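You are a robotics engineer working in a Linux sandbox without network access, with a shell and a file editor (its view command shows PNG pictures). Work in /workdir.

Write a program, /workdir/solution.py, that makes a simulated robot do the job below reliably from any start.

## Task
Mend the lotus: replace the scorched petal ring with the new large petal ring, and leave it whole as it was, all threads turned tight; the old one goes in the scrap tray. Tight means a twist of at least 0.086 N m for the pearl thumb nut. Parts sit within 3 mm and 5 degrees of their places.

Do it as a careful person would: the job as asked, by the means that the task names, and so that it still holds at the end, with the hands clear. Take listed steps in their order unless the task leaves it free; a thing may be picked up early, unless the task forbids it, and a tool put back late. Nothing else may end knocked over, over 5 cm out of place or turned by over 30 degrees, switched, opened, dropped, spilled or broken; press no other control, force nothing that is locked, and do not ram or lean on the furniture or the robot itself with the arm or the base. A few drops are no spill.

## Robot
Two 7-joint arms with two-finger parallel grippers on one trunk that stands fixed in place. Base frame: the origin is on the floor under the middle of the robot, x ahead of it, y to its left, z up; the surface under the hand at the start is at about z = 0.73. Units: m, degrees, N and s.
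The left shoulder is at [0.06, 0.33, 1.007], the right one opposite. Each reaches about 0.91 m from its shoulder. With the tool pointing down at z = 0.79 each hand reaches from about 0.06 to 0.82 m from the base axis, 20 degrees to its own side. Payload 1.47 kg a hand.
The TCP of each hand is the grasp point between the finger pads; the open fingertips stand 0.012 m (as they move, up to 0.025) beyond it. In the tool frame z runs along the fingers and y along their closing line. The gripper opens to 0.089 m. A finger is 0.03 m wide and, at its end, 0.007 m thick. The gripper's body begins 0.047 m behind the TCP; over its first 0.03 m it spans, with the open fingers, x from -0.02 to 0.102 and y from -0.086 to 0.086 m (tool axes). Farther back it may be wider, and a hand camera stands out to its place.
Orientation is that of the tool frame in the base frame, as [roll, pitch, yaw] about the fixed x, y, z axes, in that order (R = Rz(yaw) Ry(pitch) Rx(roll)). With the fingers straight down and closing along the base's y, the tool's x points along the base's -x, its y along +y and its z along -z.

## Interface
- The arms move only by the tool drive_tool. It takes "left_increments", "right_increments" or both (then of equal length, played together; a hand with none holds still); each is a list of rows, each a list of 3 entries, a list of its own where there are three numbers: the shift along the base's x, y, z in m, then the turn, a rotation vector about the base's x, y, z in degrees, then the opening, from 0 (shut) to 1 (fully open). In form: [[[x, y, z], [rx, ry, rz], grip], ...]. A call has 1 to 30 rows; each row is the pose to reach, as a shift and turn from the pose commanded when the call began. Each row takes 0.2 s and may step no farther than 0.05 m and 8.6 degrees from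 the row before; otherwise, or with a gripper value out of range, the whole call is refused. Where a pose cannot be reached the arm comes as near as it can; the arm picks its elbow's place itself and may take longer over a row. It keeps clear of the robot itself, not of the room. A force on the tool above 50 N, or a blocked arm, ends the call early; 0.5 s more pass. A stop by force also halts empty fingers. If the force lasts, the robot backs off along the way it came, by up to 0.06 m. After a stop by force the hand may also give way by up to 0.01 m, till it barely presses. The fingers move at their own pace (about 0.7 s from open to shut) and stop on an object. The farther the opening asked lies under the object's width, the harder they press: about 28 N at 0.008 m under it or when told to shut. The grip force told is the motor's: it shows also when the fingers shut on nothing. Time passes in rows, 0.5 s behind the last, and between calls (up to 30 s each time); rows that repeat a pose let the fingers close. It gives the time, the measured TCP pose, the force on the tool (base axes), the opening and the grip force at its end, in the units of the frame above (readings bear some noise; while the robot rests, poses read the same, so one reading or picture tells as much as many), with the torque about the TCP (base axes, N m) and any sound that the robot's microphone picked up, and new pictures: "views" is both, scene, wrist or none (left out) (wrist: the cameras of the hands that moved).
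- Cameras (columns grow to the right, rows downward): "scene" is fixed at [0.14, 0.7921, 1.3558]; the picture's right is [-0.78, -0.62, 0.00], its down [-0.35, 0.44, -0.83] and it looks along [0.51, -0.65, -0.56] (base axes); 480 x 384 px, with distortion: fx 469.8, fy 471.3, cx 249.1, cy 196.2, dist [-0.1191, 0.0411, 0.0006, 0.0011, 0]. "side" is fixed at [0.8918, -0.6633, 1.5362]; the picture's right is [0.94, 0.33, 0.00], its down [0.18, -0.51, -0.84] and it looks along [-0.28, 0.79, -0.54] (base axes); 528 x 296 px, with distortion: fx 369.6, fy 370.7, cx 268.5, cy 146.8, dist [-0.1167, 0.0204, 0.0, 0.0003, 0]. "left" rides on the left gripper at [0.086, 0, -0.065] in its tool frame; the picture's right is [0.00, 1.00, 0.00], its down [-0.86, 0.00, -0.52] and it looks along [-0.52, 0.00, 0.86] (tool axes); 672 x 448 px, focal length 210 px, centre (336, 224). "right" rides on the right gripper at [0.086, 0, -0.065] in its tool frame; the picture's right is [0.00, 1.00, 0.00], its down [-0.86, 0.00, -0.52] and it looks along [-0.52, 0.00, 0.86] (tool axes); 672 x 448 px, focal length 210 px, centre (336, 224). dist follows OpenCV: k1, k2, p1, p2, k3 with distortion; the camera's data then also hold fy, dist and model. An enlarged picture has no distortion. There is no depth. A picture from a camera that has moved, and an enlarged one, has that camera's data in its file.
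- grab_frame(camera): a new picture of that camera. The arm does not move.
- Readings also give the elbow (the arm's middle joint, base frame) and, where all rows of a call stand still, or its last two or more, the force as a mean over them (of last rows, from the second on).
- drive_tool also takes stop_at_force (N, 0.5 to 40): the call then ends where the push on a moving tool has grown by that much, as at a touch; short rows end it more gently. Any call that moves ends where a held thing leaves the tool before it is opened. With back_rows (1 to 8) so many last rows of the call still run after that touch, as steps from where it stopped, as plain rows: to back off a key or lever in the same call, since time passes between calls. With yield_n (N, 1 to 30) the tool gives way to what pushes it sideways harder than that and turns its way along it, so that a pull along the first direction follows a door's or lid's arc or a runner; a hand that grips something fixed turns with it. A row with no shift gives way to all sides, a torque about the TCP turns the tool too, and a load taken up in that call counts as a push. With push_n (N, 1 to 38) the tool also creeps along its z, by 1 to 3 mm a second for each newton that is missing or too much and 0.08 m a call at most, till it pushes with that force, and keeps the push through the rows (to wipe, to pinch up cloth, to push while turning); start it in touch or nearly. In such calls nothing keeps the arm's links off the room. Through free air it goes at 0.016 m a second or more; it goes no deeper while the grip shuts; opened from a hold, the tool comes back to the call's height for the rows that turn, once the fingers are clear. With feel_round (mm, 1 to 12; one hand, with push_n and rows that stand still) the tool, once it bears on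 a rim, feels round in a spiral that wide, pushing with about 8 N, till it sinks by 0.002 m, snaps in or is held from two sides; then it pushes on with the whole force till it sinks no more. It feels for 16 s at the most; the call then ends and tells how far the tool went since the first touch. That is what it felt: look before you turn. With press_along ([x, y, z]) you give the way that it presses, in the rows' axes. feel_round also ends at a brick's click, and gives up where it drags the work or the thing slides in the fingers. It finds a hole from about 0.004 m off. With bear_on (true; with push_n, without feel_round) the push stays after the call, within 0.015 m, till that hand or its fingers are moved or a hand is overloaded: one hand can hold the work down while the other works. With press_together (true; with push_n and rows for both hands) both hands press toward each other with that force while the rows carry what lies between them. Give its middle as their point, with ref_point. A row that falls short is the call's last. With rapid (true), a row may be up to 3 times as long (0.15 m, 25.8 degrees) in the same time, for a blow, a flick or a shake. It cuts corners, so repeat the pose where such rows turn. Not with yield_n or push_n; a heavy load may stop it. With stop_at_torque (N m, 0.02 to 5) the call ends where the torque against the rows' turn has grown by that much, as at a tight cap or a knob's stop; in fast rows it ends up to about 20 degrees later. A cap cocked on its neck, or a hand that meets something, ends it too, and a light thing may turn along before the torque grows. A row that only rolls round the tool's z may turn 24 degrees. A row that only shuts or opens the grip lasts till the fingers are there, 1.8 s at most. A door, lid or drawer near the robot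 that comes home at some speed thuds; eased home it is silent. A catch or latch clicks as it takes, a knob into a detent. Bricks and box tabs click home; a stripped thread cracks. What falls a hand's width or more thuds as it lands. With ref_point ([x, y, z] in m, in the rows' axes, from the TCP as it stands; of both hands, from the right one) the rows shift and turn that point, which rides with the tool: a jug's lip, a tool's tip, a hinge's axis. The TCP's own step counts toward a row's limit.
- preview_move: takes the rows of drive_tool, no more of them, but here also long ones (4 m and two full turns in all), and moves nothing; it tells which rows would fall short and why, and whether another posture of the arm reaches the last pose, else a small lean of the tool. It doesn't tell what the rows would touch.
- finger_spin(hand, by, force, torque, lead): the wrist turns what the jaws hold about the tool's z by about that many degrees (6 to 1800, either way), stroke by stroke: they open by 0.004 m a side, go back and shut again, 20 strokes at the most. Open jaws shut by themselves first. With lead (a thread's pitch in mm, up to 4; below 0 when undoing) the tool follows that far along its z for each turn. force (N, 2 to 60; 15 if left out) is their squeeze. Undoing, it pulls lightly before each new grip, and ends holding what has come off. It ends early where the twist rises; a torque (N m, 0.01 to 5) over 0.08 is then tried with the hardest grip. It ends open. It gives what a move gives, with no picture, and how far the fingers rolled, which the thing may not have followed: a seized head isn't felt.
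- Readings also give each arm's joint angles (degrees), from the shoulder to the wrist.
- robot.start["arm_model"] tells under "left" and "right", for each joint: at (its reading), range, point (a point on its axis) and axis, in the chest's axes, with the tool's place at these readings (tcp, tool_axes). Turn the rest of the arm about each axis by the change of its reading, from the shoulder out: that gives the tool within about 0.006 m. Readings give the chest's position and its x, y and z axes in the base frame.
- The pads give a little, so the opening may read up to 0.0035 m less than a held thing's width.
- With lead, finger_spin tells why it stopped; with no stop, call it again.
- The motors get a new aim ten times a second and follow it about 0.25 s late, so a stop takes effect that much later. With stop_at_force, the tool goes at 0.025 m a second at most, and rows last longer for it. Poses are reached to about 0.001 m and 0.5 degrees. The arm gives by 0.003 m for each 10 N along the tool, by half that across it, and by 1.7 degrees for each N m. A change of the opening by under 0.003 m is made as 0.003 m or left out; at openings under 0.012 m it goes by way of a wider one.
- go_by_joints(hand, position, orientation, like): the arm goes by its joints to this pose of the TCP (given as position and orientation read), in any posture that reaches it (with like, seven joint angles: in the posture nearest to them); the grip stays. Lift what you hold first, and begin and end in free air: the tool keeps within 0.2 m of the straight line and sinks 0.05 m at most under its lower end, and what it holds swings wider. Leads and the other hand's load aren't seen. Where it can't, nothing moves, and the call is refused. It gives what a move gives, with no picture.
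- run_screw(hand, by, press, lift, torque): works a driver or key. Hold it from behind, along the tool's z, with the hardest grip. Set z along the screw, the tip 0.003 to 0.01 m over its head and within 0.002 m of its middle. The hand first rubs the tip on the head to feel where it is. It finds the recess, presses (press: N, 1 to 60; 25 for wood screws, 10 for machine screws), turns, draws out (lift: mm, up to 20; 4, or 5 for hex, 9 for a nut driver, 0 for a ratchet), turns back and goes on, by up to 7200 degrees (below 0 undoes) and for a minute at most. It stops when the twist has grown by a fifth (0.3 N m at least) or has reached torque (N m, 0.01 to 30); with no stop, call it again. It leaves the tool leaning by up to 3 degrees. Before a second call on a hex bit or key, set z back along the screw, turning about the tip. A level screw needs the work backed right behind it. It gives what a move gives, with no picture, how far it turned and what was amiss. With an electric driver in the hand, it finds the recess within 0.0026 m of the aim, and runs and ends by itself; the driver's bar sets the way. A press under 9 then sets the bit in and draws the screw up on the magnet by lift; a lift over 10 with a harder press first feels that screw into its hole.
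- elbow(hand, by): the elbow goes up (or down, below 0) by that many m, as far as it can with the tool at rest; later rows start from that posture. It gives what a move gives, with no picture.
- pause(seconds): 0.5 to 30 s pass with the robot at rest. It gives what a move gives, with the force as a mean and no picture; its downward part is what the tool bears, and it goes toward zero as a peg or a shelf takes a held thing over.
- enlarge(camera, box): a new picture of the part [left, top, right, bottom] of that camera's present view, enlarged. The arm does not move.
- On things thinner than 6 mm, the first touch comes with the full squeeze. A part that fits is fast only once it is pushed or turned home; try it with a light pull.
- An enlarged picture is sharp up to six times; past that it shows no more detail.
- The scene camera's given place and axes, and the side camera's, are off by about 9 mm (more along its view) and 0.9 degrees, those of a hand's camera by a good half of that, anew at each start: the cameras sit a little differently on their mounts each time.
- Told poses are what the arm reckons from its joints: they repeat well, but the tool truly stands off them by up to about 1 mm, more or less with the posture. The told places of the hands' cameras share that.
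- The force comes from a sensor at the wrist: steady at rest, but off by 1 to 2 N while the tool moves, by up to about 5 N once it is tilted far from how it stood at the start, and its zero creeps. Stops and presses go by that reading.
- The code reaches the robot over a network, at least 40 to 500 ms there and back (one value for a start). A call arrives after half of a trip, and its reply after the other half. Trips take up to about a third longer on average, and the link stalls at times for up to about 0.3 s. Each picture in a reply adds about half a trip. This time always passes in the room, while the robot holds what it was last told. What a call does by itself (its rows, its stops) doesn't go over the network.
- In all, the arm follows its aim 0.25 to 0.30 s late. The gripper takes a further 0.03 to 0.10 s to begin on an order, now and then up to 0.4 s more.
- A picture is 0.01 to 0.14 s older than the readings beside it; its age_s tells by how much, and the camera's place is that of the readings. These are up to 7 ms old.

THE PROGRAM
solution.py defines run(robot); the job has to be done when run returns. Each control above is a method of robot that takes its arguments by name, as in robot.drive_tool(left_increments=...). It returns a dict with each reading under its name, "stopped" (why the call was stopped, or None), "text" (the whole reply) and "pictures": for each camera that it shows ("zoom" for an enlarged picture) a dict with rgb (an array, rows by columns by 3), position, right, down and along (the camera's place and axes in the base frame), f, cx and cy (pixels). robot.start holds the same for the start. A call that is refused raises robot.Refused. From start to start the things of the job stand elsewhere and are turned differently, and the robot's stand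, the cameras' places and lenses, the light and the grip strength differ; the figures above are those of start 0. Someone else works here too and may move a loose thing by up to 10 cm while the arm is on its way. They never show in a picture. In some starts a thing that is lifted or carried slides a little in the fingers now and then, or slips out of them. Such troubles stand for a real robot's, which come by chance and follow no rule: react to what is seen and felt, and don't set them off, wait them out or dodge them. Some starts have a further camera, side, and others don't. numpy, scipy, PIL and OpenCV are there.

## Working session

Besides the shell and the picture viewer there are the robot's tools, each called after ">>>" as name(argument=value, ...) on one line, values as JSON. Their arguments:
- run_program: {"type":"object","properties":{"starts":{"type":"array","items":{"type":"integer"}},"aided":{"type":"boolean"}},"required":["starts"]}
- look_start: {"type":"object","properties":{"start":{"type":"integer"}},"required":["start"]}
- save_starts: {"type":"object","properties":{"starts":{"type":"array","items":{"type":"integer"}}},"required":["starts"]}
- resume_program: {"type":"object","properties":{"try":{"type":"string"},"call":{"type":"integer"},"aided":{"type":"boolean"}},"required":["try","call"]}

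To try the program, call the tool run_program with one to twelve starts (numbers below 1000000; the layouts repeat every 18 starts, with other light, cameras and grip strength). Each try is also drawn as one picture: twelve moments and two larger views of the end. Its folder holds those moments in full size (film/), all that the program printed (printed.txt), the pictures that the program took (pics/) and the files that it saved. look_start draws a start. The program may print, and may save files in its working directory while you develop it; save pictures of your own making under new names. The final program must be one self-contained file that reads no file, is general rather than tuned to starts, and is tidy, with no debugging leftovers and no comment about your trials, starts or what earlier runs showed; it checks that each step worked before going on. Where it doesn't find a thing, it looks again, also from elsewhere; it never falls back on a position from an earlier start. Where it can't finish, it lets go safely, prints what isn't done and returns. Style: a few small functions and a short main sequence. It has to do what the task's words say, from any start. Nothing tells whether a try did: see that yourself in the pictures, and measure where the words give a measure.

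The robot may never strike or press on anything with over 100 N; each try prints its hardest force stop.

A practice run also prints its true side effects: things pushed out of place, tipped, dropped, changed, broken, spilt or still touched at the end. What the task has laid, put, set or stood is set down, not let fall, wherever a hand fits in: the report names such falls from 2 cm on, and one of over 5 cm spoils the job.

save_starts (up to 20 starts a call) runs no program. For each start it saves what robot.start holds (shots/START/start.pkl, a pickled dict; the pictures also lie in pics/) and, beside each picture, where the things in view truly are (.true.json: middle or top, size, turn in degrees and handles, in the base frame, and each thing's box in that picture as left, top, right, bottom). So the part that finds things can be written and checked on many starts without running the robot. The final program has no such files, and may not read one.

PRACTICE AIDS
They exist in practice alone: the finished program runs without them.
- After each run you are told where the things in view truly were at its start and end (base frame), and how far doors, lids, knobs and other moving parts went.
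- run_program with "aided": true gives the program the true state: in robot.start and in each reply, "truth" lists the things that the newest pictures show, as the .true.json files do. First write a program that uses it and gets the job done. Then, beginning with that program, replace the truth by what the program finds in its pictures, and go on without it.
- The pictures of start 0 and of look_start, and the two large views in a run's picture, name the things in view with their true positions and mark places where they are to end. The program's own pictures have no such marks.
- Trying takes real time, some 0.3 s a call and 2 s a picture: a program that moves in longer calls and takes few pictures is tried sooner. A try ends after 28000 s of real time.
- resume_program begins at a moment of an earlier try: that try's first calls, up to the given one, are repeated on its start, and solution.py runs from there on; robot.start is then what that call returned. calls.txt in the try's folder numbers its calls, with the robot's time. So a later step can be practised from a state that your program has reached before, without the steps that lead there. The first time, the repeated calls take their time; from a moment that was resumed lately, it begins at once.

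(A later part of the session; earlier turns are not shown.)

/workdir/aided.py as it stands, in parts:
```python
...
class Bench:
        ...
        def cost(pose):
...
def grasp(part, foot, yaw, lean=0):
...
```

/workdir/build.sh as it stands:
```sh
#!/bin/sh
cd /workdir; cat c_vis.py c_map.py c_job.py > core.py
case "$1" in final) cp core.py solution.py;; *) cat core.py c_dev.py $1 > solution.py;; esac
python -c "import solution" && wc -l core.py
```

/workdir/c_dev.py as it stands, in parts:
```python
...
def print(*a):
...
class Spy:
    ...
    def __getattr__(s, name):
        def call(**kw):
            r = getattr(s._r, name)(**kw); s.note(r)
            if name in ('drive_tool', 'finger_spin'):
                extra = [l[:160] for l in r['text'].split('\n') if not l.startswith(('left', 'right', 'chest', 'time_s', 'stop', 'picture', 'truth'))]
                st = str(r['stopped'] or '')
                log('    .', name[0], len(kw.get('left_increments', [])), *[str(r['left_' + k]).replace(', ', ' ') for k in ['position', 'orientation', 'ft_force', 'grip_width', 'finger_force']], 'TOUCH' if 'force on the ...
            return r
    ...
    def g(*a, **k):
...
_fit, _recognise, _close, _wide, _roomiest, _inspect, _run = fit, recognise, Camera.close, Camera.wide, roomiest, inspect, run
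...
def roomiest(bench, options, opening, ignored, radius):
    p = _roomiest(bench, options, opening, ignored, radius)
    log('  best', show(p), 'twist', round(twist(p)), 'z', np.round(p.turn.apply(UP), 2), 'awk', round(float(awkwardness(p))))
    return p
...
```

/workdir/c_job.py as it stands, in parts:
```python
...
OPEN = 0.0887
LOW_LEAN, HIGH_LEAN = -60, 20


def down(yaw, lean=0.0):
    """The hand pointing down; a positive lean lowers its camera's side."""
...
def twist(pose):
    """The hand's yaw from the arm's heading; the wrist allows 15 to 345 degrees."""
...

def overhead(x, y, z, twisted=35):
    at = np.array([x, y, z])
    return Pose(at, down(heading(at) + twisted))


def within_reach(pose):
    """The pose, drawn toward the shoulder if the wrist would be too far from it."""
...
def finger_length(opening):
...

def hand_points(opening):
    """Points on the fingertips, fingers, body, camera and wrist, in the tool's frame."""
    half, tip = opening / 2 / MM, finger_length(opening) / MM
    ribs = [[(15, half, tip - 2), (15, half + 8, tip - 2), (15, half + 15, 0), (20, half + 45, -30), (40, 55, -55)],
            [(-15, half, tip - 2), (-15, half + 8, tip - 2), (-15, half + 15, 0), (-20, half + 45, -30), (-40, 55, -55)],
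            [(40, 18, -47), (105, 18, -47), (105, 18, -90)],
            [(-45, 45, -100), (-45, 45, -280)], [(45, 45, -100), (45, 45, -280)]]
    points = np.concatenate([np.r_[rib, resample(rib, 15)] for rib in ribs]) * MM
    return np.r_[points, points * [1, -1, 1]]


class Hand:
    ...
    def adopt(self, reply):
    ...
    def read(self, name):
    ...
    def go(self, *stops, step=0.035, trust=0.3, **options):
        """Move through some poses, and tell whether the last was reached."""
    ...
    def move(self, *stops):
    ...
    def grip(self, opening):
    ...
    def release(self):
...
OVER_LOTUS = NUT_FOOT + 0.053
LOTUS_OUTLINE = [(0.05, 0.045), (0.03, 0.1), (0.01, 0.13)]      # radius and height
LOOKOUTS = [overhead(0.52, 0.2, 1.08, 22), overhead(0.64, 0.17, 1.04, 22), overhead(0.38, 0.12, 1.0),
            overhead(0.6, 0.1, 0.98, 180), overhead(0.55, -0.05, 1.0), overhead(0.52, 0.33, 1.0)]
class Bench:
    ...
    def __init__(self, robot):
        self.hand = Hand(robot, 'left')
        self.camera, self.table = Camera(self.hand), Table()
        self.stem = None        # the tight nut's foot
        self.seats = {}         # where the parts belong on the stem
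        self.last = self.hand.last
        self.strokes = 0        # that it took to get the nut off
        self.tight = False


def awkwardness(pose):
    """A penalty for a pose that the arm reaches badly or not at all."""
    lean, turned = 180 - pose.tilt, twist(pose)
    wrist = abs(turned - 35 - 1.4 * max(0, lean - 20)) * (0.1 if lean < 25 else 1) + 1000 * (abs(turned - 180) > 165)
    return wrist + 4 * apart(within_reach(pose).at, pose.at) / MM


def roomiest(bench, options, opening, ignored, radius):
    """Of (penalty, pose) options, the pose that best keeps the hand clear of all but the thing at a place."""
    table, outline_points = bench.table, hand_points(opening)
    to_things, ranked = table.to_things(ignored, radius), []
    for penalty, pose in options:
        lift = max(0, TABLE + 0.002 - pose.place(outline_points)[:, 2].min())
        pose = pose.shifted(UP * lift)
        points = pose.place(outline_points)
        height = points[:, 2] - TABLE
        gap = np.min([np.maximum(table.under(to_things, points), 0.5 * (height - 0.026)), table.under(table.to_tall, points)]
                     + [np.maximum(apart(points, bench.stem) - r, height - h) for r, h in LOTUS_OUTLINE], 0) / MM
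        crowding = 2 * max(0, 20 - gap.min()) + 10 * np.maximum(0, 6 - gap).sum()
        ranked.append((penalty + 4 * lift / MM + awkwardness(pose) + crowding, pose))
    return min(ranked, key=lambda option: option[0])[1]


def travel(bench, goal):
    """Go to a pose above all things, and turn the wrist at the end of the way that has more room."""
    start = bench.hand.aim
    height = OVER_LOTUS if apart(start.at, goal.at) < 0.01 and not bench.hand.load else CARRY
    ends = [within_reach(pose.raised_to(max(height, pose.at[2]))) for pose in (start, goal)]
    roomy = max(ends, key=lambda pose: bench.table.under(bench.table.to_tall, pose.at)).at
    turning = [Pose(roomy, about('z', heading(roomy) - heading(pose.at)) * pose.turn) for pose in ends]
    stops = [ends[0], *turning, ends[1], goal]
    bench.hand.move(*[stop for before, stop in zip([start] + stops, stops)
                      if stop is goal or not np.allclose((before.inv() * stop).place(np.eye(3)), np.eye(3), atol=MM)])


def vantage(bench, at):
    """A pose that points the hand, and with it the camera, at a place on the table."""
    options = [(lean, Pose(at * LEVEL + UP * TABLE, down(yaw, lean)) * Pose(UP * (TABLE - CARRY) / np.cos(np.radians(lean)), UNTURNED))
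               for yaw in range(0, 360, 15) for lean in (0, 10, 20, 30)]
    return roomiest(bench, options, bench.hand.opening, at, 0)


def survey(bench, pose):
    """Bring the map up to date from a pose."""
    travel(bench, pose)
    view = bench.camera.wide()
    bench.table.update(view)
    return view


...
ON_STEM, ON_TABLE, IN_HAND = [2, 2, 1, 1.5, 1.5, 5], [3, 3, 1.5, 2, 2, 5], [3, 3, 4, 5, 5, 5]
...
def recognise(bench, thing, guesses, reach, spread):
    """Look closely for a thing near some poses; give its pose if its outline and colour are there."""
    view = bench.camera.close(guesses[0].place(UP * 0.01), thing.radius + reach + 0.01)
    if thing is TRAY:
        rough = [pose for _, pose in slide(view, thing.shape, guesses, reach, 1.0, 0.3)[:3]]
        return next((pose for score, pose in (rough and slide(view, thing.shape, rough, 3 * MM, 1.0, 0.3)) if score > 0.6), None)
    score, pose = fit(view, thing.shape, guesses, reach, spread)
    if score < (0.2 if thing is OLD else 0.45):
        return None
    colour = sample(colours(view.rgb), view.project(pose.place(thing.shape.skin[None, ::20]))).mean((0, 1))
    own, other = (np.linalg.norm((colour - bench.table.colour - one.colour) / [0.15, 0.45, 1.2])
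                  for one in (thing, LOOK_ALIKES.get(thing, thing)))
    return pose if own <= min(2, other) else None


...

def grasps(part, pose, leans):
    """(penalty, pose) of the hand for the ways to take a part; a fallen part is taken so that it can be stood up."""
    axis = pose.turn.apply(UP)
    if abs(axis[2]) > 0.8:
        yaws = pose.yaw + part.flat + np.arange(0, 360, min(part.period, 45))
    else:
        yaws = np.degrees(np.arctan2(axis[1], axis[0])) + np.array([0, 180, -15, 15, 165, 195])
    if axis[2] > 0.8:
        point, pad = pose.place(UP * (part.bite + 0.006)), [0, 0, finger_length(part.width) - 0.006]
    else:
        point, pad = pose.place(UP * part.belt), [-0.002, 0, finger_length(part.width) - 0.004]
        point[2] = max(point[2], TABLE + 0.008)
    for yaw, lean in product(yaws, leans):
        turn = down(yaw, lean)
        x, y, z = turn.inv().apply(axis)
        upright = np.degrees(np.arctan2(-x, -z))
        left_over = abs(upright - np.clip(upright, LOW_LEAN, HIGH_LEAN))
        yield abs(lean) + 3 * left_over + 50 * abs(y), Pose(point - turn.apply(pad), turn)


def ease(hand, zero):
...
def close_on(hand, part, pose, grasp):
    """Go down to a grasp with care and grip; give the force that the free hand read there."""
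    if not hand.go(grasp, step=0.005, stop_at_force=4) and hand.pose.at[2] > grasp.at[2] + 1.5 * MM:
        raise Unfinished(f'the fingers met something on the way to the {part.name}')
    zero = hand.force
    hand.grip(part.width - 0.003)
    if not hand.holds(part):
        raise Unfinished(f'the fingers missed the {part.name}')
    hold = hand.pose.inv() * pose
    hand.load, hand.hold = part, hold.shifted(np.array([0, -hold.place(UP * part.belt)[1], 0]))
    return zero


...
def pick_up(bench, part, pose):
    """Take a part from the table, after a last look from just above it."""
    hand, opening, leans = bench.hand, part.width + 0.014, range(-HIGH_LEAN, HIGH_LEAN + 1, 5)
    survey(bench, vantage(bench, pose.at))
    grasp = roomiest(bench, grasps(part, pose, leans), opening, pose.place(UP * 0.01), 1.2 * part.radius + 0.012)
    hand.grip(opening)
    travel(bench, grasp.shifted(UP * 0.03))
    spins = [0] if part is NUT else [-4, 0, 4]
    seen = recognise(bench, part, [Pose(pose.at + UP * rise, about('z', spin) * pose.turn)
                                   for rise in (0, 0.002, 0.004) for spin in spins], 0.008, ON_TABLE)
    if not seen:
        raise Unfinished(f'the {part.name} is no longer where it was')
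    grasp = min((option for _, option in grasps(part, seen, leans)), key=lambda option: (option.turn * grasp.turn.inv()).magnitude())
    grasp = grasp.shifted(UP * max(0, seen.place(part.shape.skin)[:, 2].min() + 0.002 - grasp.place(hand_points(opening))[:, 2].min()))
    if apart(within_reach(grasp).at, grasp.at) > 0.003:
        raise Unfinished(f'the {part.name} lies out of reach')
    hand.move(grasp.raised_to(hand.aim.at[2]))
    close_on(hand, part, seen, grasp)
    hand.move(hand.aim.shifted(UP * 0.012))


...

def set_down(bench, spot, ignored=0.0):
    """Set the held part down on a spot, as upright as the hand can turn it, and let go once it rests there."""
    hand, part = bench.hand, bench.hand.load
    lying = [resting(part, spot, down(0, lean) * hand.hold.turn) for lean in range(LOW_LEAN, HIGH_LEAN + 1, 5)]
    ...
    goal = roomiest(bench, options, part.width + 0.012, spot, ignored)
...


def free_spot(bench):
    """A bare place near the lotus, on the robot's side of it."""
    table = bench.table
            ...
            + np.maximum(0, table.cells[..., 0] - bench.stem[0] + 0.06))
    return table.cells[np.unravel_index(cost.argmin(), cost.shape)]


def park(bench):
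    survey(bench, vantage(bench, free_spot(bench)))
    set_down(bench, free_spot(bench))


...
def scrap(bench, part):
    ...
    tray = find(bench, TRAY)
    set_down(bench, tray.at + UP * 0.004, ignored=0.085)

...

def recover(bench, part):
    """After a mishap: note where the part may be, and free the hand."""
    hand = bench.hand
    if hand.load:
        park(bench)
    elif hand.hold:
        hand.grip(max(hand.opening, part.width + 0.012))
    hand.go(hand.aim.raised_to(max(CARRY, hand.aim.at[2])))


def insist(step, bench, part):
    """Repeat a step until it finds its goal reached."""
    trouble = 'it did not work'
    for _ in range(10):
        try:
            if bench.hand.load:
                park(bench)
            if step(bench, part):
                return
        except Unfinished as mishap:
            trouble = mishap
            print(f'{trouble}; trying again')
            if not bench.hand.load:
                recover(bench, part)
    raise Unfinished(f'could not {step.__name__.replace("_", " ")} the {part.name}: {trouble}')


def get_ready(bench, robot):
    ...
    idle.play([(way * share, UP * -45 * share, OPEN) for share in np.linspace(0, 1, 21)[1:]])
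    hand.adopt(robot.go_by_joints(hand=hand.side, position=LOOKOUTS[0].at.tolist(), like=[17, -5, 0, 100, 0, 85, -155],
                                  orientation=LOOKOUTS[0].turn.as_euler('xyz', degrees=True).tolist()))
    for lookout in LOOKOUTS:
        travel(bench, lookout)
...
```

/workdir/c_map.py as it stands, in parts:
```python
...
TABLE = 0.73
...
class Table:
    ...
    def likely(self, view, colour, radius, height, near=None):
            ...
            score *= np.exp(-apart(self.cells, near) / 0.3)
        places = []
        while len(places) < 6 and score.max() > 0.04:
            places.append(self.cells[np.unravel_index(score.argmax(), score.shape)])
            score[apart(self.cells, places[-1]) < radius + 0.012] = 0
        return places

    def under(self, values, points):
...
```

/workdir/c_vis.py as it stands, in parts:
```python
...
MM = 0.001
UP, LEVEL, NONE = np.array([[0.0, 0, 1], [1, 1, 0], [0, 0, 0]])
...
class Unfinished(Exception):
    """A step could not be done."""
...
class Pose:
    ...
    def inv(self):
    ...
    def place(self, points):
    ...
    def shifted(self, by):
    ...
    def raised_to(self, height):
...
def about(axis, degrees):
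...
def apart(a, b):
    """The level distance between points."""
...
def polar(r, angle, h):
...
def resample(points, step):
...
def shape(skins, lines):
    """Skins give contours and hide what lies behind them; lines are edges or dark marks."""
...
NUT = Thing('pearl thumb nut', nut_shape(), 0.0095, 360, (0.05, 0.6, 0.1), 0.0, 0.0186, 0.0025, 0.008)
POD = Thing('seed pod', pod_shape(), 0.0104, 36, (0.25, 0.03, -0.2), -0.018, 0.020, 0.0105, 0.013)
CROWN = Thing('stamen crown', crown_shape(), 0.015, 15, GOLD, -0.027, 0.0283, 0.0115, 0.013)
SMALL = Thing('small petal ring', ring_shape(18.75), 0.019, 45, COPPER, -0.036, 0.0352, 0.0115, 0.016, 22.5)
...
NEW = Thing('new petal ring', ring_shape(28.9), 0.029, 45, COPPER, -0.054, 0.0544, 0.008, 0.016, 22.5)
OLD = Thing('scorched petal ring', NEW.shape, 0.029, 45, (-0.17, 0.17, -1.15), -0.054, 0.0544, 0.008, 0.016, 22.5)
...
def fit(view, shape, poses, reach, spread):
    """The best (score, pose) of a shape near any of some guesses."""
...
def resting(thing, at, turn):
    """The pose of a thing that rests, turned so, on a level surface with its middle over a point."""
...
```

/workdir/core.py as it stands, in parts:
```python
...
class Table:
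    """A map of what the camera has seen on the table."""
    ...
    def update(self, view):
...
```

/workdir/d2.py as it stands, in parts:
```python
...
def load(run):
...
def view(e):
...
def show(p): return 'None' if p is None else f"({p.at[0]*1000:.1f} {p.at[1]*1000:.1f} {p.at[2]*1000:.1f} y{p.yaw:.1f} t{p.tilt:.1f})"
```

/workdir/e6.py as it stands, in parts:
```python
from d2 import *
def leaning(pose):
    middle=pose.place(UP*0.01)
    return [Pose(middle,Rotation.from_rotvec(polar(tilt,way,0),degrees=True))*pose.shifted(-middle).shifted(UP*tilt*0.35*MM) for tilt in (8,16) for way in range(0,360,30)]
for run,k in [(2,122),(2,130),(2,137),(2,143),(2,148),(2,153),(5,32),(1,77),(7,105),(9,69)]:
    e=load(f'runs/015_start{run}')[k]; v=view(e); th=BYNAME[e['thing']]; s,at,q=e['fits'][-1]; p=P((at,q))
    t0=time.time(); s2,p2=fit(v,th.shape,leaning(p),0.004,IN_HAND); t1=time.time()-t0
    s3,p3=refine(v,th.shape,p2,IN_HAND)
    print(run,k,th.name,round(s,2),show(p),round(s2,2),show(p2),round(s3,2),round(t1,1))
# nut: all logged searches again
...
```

```bash
cd /workdir && cp c_job.py c_job_v1.py && cp c_map.py c_map_v1.py && python - <<'E'
s=open('c_job.py').read()
def sub(name, new, s):
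    """replace a top-level def"""
    a=s.index(f'def {name}('); b=s.index('\n\n\n',a)
    return s[:a]+new.strip('\n')+s[b:]
def rep(old,new):
    global s
    assert s.count(old)==1,(s.count(old),old); s=s.replace(old,new)
s=sub('hand_points','''
def hand_points(opening):
    """Points all over the fingers, body, wrist and camera, in the tool's frame."""
    half, tip = opening / 2 / MM, finger_length(opening) / MM
    flank = [(12, half + 8, tip), (15, half + 8, tip - 3), (15, half + 15, 0), (20, half + 45, -30),
             (40, 55, -55), (45, 45, -100), (45, 45, -280)]
    ribs = flank, np.multiply(flank, [-1, 1, 1]), [(40, 18, -47), (105, 18, -47), (105, 18, -90)]
    points = np.concatenate([np.r_[rib, resample(rib, 15)] for rib in ribs]) * MM
    return np.concatenate([points * [1, across, 1] for across in np.linspace(-1, 1, 5)])
''',s)
s=sub('awkwardness','''
def awkwardness(pose, favourite=EASY_TWIST):
    """A penalty for a pose that the arm reaches badly or not at all."""
    turned, (least, most) = twist(pose), (15, 345) if pose.tilt > 147 else (65, 125)
    beyond = apart(within_reach(pose).at, pose.at) / MM
    return 0.1 * abs(turned - favourite) + 1000 * (not least < turned < most) + 4 * beyond
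''',s)
s=sub('roomiest','''
def crowding(bench, points, to_things):
    """A penalty for points of the hand that come near the lotus or other things."""
    table, height = bench.table, points[:, 2] - TABLE
    gaps = [np.maximum(table.under(to_things, points), 0.5 * (height - 0.026)), table.under(table.to_tall, points)]
    gaps += [np.maximum(apart(points, bench.stem) - radius, height - top) for radius, top in LOTUS_OUTLINE]
    gap = np.min(gaps, 0) / MM
    return 2 * max(0, 20 - gap.min()) + 10 * np.maximum(0, 6 - gap).sum()


def kept_over(pose, points, floor):
    """The pose, raised if some of its points would lie under a floor."""
    return pose.shifted(UP * max(0, floor - pose.place(points)[:, 2].min()))


def roomiest(bench, options, opening, ignored=NONE, radius=0.0):
    """Of (penalty, pose) options, the pose that best keeps the hand clear of all but the thing at a place."""
    points, to_things = hand_points(opening), bench.table.to_things(ignored, radius)
    favourite = twist(bench.hand.aim) if bench.hand.load else bench.favourite
    least, best = np.inf, None
    for penalty, pose in sorted(options, key=lambda option: option[0]):
        if penalty < least:
            raised = kept_over(pose, points, TABLE)
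            penalty += 4 * (raised.at - pose.at)[2] / MM + awkwardness(raised, favourite)
            penalty += crowding(bench, raised.place(points), to_things)
            least, best = (penalty, raised) if penalty < least else (least, best)
    return best
''',s)
rep("    stops = [ends[0], *turning, ends[1], goal]\n","    stops = [ends[0], turning[0], Pose(roomy, down(turning[1].yaw)), turning[1], ends[1], goal]\n")
rep("    return roomiest(bench, options, bench.hand.opening, at, 0)","    return roomiest(bench, options, bench.hand.opening)")
rep("def overhead(x, y, z, twisted=35):","def overhead(x, y, z, twisted=EASY_TWIST):")
rep("LOW_LEAN, HIGH_LEAN = -60, 20\n","LOW_LEAN, HIGH_LEAN = -60, 20\nEASY_TWIST = 35\n")
rep("        self.tight = False\n","        self.tight = False\n        self.favourite = EASY_TWIST     # another twist is favoured when a step has to be repeated\n")
rep('''def survey(bench, pose):''','''def go_home(hand):
    """Rise, and go to the first lookout in the arm's usual posture."""
    home = LOOKOUTS[0]
    hand.go(hand.aim.raised_to(max(home.at[2], hand.aim.at[2])))
    hand.adopt(hand.robot.go_by_joints(hand=hand.side, position=home.at.tolist(), like=USUAL_POSTURE,
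                                       orientation=home.turn.as_euler('xyz', degrees=True).tolist()))


def survey(bench, pose):''')
rep("LOTUS_OUTLINE =","USUAL_POSTURE = [17, -5, 0, 100, 0, 85, -155]\nLOTUS_OUTLINE =")
rep('''    if score < (0.2 if thing is OLD else 0.45):
        return None
''','''    enough = 0.2 if thing is OLD else 0.45
    if thing.flat and enough / 3 < score < enough:
        enough, (score, pose) = enough + 0.1, fit(view, thing.shape, leaning(pose), 0.004, IN_HAND)
    if score < enough:
        return None
''')
s=sub('grasps','''
def grasps(part, pose, leans):
    """(penalty, pose) of the hand for the ways to take a part; a fallen part is taken so that it can be stood up."""
    axis, tip = pose.turn.apply(UP), finger_length(part.width)
    if abs(axis[2]) > 0.8:
        yaws = pose.yaw + part.flat + np.arange(0, 360, min(part.period, 45))
    else:
        yaws = np.degrees(np.arctan2(axis[1], axis[0])) + np.array([0, 180, -15, 15, 165, 195])
    for yaw, lean in product(yaws, leans):
        if axis[2] > 0.8:
            point, pad = pose.place(UP * (part.bite + 0.006)), [0, 0, tip - 0.006]
        else:
            point, pad = pose.place(UP * part.belt), [np.sign(lean) * min(0.008, part.radius - 0.01), 0, tip - 0.006]
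            point[2] = max(point[2], TABLE + 0.01)
        turn = down(yaw, lean)
        x, y, z = turn.inv().apply(axis)
        upright = np.degrees(np.arctan2(-x, -z))
        left_over = abs(upright - np.clip(upright, LOW_LEAN, HIGH_LEAN))
        yield abs(lean) + 3 * left_over + 50 * abs(y), Pose(point - turn.apply(pad), turn)
''',s)
rep('''    if not hand.go(grasp, step=0.005, stop_at_force=4) and hand.pose.at[2] > grasp.at[2] + 1.5 * MM:
        raise Unfinished(f'the fingers met something on the way to the {part.name}')
    zero = hand.force
''','''    zero = hand.force
    if not hand.go(grasp, step=0.005, stop_at_force=4) or (hand.force - zero)[2] > 1.5:
        if hand.pose.at[2] > grasp.at[2] + 0.005:
            raise Unfinished(f'the fingers met something on the way to the {part.name}')
        hand.move(hand.pose.shifted(UP * 1.3 * MM))
    zero = hand.force
''')
rep('''    grasp = grasp.shifted(UP * max(0, seen.place(part.shape.skin)[:, 2].min() + 0.002 - grasp.place(hand_points(opening))[:, 2].min()))
''','''    grasp = kept_over(grasp, hand_points(opening), max(TABLE, seen.place(part.shape.skin)[:, 2].min()) - MM)
''')
s=sub('set_down','''
def releases(hand, spots):
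    """(penalty, pose) of the hand for setting its part on one of some spots: upright, or else on its side."""
    lying = [resting(hand.load, NONE, down(0, lean) * hand.hold.turn) for lean in range(LOW_LEAN, HIGH_LEAN + 1, 5)]
    tilts = [(pose.tilt if pose.tilt < 25 else 50 + abs(pose.tilt - 88), pose * hand.hold.inv()) for pose in lying]
    for (tilt, pose), yaw in product(sorted(tilts, key=lambda option: option[0])[:7], range(0, 360, 15)):
        turned = Pose(NONE, about('z', yaw)) * pose
        yield from ((3 * tilt + 5 * rank, turned.shifted(spot)) for rank, spot in enumerate(spots))


def set_down(bench, spots, ignored=0.0):
    """Set the held part down on the best of some spots, and let go once it rests there."""
    hand, part = bench.hand, bench.hand.load
    goal = roomiest(bench, releases(hand, spots), part.width + 0.012, spots[0], ignored)
    travel(bench, goal.shifted(UP * 0.012))
    if hand.go(goal.shifted(-UP * 0.012), step=0.002, stop_at_force=2) or hand.pose.at[2] > goal.at[2] + 0.009:
        raise Unfinished(f'the {part.name} did not come to rest where it should')
    hand.release()
    hand.move(hand.aim.shifted(UP * 0.02))
''',s)
rep('''def free_spot(bench):
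    """A bare place near the lotus, on the robot's side of it."""''','''def free_spots(bench):
    """Bare places near the lotus, on the robot's side of it, the best first."""''')
rep("    return table.cells[np.unravel_index(cost.argmin(), cost.shape)]","    return table.peaks(1 / cost, 0.04, 0)")
rep('''    survey(bench, vantage(bench, free_spot(bench)))
    set_down(bench, free_spot(bench))''','''    survey(bench, vantage(bench, free_spots(bench)[0]))
    set_down(bench, free_spots(bench))''')
rep("set_down(bench, tray.at + UP * 0.004, ignored=0.085)","set_down(bench, [tray.at + UP * 0.004], ignored=0.085)")
s=sub('recover','''
def recover(bench, part):
    """After a mishap: set down what the hand holds, or else free the hand and start afresh from above."""
    hand = bench.hand
    if hand.load:
        return park(bench)
    hand.grip(max(hand.opening, part.width + 0.012))
    go_home(hand)
''',s)
s=sub('insist','''
def insist(step, bench, part):
    """Repeat a step until it finds its goal reached."""
    trouble = None
    for bench.favourite in (EASY_TWIST,) * 3 + (215, 125, 305, EASY_TWIST) * 2:
        try:
            if trouble:
                recover(bench, part)
            trouble = None
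            if step(bench, part):
                return
        except (Unfinished, bench.hand.robot.Refused) as mishap:
            trouble = mishap
            print(f'{trouble}; trying again')
    raise Unfinished(f'could not {step.__name__.replace("_", " ")} the {part.name}: {trouble or "it did not stay so"}')
''',s)
rep('''    hand.adopt(robot.go_by_joints(hand=hand.side, position=LOOKOUTS[0].at.tolist(), like=[17, -5, 0, 100, 0, 85, -155],
                                  orientation=LOOKOUTS[0].turn.as_euler('xyz', degrees=True).tolist()))
''','''    go_home(hand)
''')
open('c_job.py','w').write(s)

s=open('c_map.py').read()
rep('''        places = []
        while len(places) < 6 and score.max() > 0.04:
            places.append(self.cells[np.unravel_index(score.argmax(), score.shape)])
            score[apart(self.cells, places[-1]) < radius + 0.012] = 0
        return places
''','''        return self.peaks(score, radius + 0.012, 0.04)

    def peaks(self, score, spacing, least):
        """Up to six places with the highest scores, some way apart."""
        places = []
        while len(places) < 6 and score.max() > least:
            places.append(self.cells[np.unravel_index(score.argmax(), score.shape)])
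            score = score * (apart(self.cells, places[-1]) > spacing)
        return places
''')
open('c_map.py','w').write(s)
s=open('c_vis.py').read()
s+='''

def leaning(pose):
    """Poses near a resting one, for a part that leans on something."""
    middle = pose.place(UP * 0.01)
    return [Pose(middle + UP * tilt * 0.35 * MM, Rotation.from_rotvec(polar(tilt, way, 0), degrees=True))
            * pose.shifted(-middle) for tilt in (8, 16) for way in range(0, 360, 30)]
'''
open('c_vis.py','w').write(s)
s=open('c_dev.py').read()
rep("def roomiest(bench, options, opening, ignored, radius):\n    p = _roomiest(bench, options, opening, ignored, radius)","def roomiest(*a):\n    t0 = time.process_time(); p = _roomiest(*a)")
rep("round(float(awkwardness(p))))","round(float(awkwardness(p))), f'{time.process_time()-t0:.1f}s')")
rep("for k in ['position', 'orientation', 'ft_force', 'grip_width', 'finger_force']]","for k in ['position', 'orientation', 'ft_force', 'grip_width', 'finger_force']], np.round(r['left_joint angles']).astype(int).tolist() if len(kw.get('left_increments', [])) > 8 else ''")
open('c_dev.py','w').write(s)
E
grep -n "def Pose\|def yaw" -A4 c_vis.py | head; python - <<'E'
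import pickle
s=pickle.load(open('/workdir/shots/3/start.pkl','rb')); print([k for k in s if k.startswith('left')])
E
```

```text
56:    def yaw(self):
57-        x, y, _ = self.turn.apply([0, 1, 0])
58-        return np.degrees(np.arctan2(-x, y))
59-
60-
['left_position', 'left_orientation', 'left_ft_force', 'left_wrist_torque', 'left_grip_width', 'left_finger_force', 'left_joint angles', 'left_elbow']
```

```bash
cd /workdir && sed -i 's/point\[2\] = max(point\[2\], TABLE + 0.01)/point[2] = max(point[2], TABLE + 0.007)/' c_job.py && ./build.sh && export OMP_NUM_THREADS=1 && cat > e7.py <<'E'
from d2 import *
import types, core
L=load('runs/015_start9')
b=types.SimpleNamespace(table=Table(),stem=np.array([.548,.13,.84]),favourite=35)
for e in L[:14]:
    if 'wide' in e['name']: b.table.update(view(e))
sp=free_spots(b); print(np.round(sp,3))
for part,tilt in ((NUT,0),(NUT,90),(NUT,122),(POD,180),(POD,73),(CROWN,180),(CROWN,90),(SMALL,180),(NEW,180)):
    pose=resting(part,np.array([.41,.03,TABLE]),about('z',50)*about('y',tilt))
    b.hand=types.SimpleNamespace(load=None,aim=overhead(.4,.1,.9))
    t=time.time(); g=roomiest(b,grasps(part,pose,range(-20,21,5)),part.width+.014,pose.place(UP*.01),1.2*part.radius+.012); t1=time.time()-t
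    b.hand=types.SimpleNamespace(load=part,aim=g,hold=g.inv()*pose)
    t=time.time(); r=roomiest(b,releases(b.hand,sp),part.width+.012,sp[0],0); t2=time.time()-t
    q=r*b.hand.hold
    print(part.name[:8],tilt,show(g),round(twist(g)),'tip',round((g.place(hand_points(part.width))[:,2].min()-TABLE)*1e3,1),'->',show(r),round(twist(r)),'tilt',round(q.tilt),'drop',round((q.place(part.shape.skin)[:,2].min()-TABLE)*1e3,1),round(t1,2),round(t2,2))
E
python e7.py
```

```text
1174 core.py
[[ 0.49   0.008  0.73 ]
 [ 0.472 -0.028  0.73 ]
 [ 0.53  -0.004  0.73 ]
 [ 0.398  0.234  0.73 ]
 [ 0.354  0.086  0.73 ]
 [ 0.438 -0.052  0.73 ]]
pearl th 0 (410.0 30.0 757.8 y5.0 t180.0) 46 tip 2.5 -> (490.0 8.0 757.8 y15.0 t180.0) 52 tilt 0 drop 0.0 0.02 0.06
pearl th 90 (410.1 30.1 758.7 y-130.0 t175.0) 271 tip 2.5 -> (490.2 8.1 758.7 y-150.0 t175.0) 247 tilt 90 drop 0.0 0.02 0.05
pearl th 122 (410.3 30.4 759.4 y-130.0 t175.0) 271 tip 3.2 -> (490.0 -3.2 757.5 y-90.0 t150.0) 308 tilt 87 drop 0.7 0.02 0.07
seed pod 180 (404.2 32.3 757.2 y-22.0 t160.0) 19 tip -0.6 -> (406.9 249.4 753.9 y60.0 t120.0) 73 tilt 100 drop 2.8 0.02 0.17
seed pod 73 (412.7 33.2 760.8 y-130.0 t175.0) 270 tip 4.6 -> (393.7 249.9 753.9 y105.0 t120.0) 118 tilt 8 drop 0.6 0.02 0.17
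stamen c 180 (408.2 29.8 756.5 y5.0 t160.0) 46 tip -1.0 -> (406.7 249.0 753.5 y60.0 t120.0) 73 tilt 100 drop 2.6 0.05 0.16
stamen c 90 (410.9 31.1 764.6 y-130.0 t170.0) 270 tip 7.9 -> (393.4 251.3 753.5 y105.0 t120.0) 118 tilt 20 drop 3.6 0.02 0.17
small pe 180 (411.1 30.6 757.1 y27.5 t160.0) 68 tip -0.0 -> (406.8 249.2 753.2 y60.0 t120.0) 73 tilt 100 drop 2.3 0.02 0.14
new peta 180 (411.7 30.9 755.1 y27.5 t160.0) 68 tip -0.0 -> (405.8 247.6 759.4 y60.0 t120.0) 73 tilt 100 drop 0.0 0.02 0.16
```

```bash
cd /workdir && sed -i 's/pose.tilt if pose.tilt < 25 else 50/pose.tilt if pose.tilt < 32 else 50/' c_job.py && ./build.sh
```

```text
1174 core.py
```

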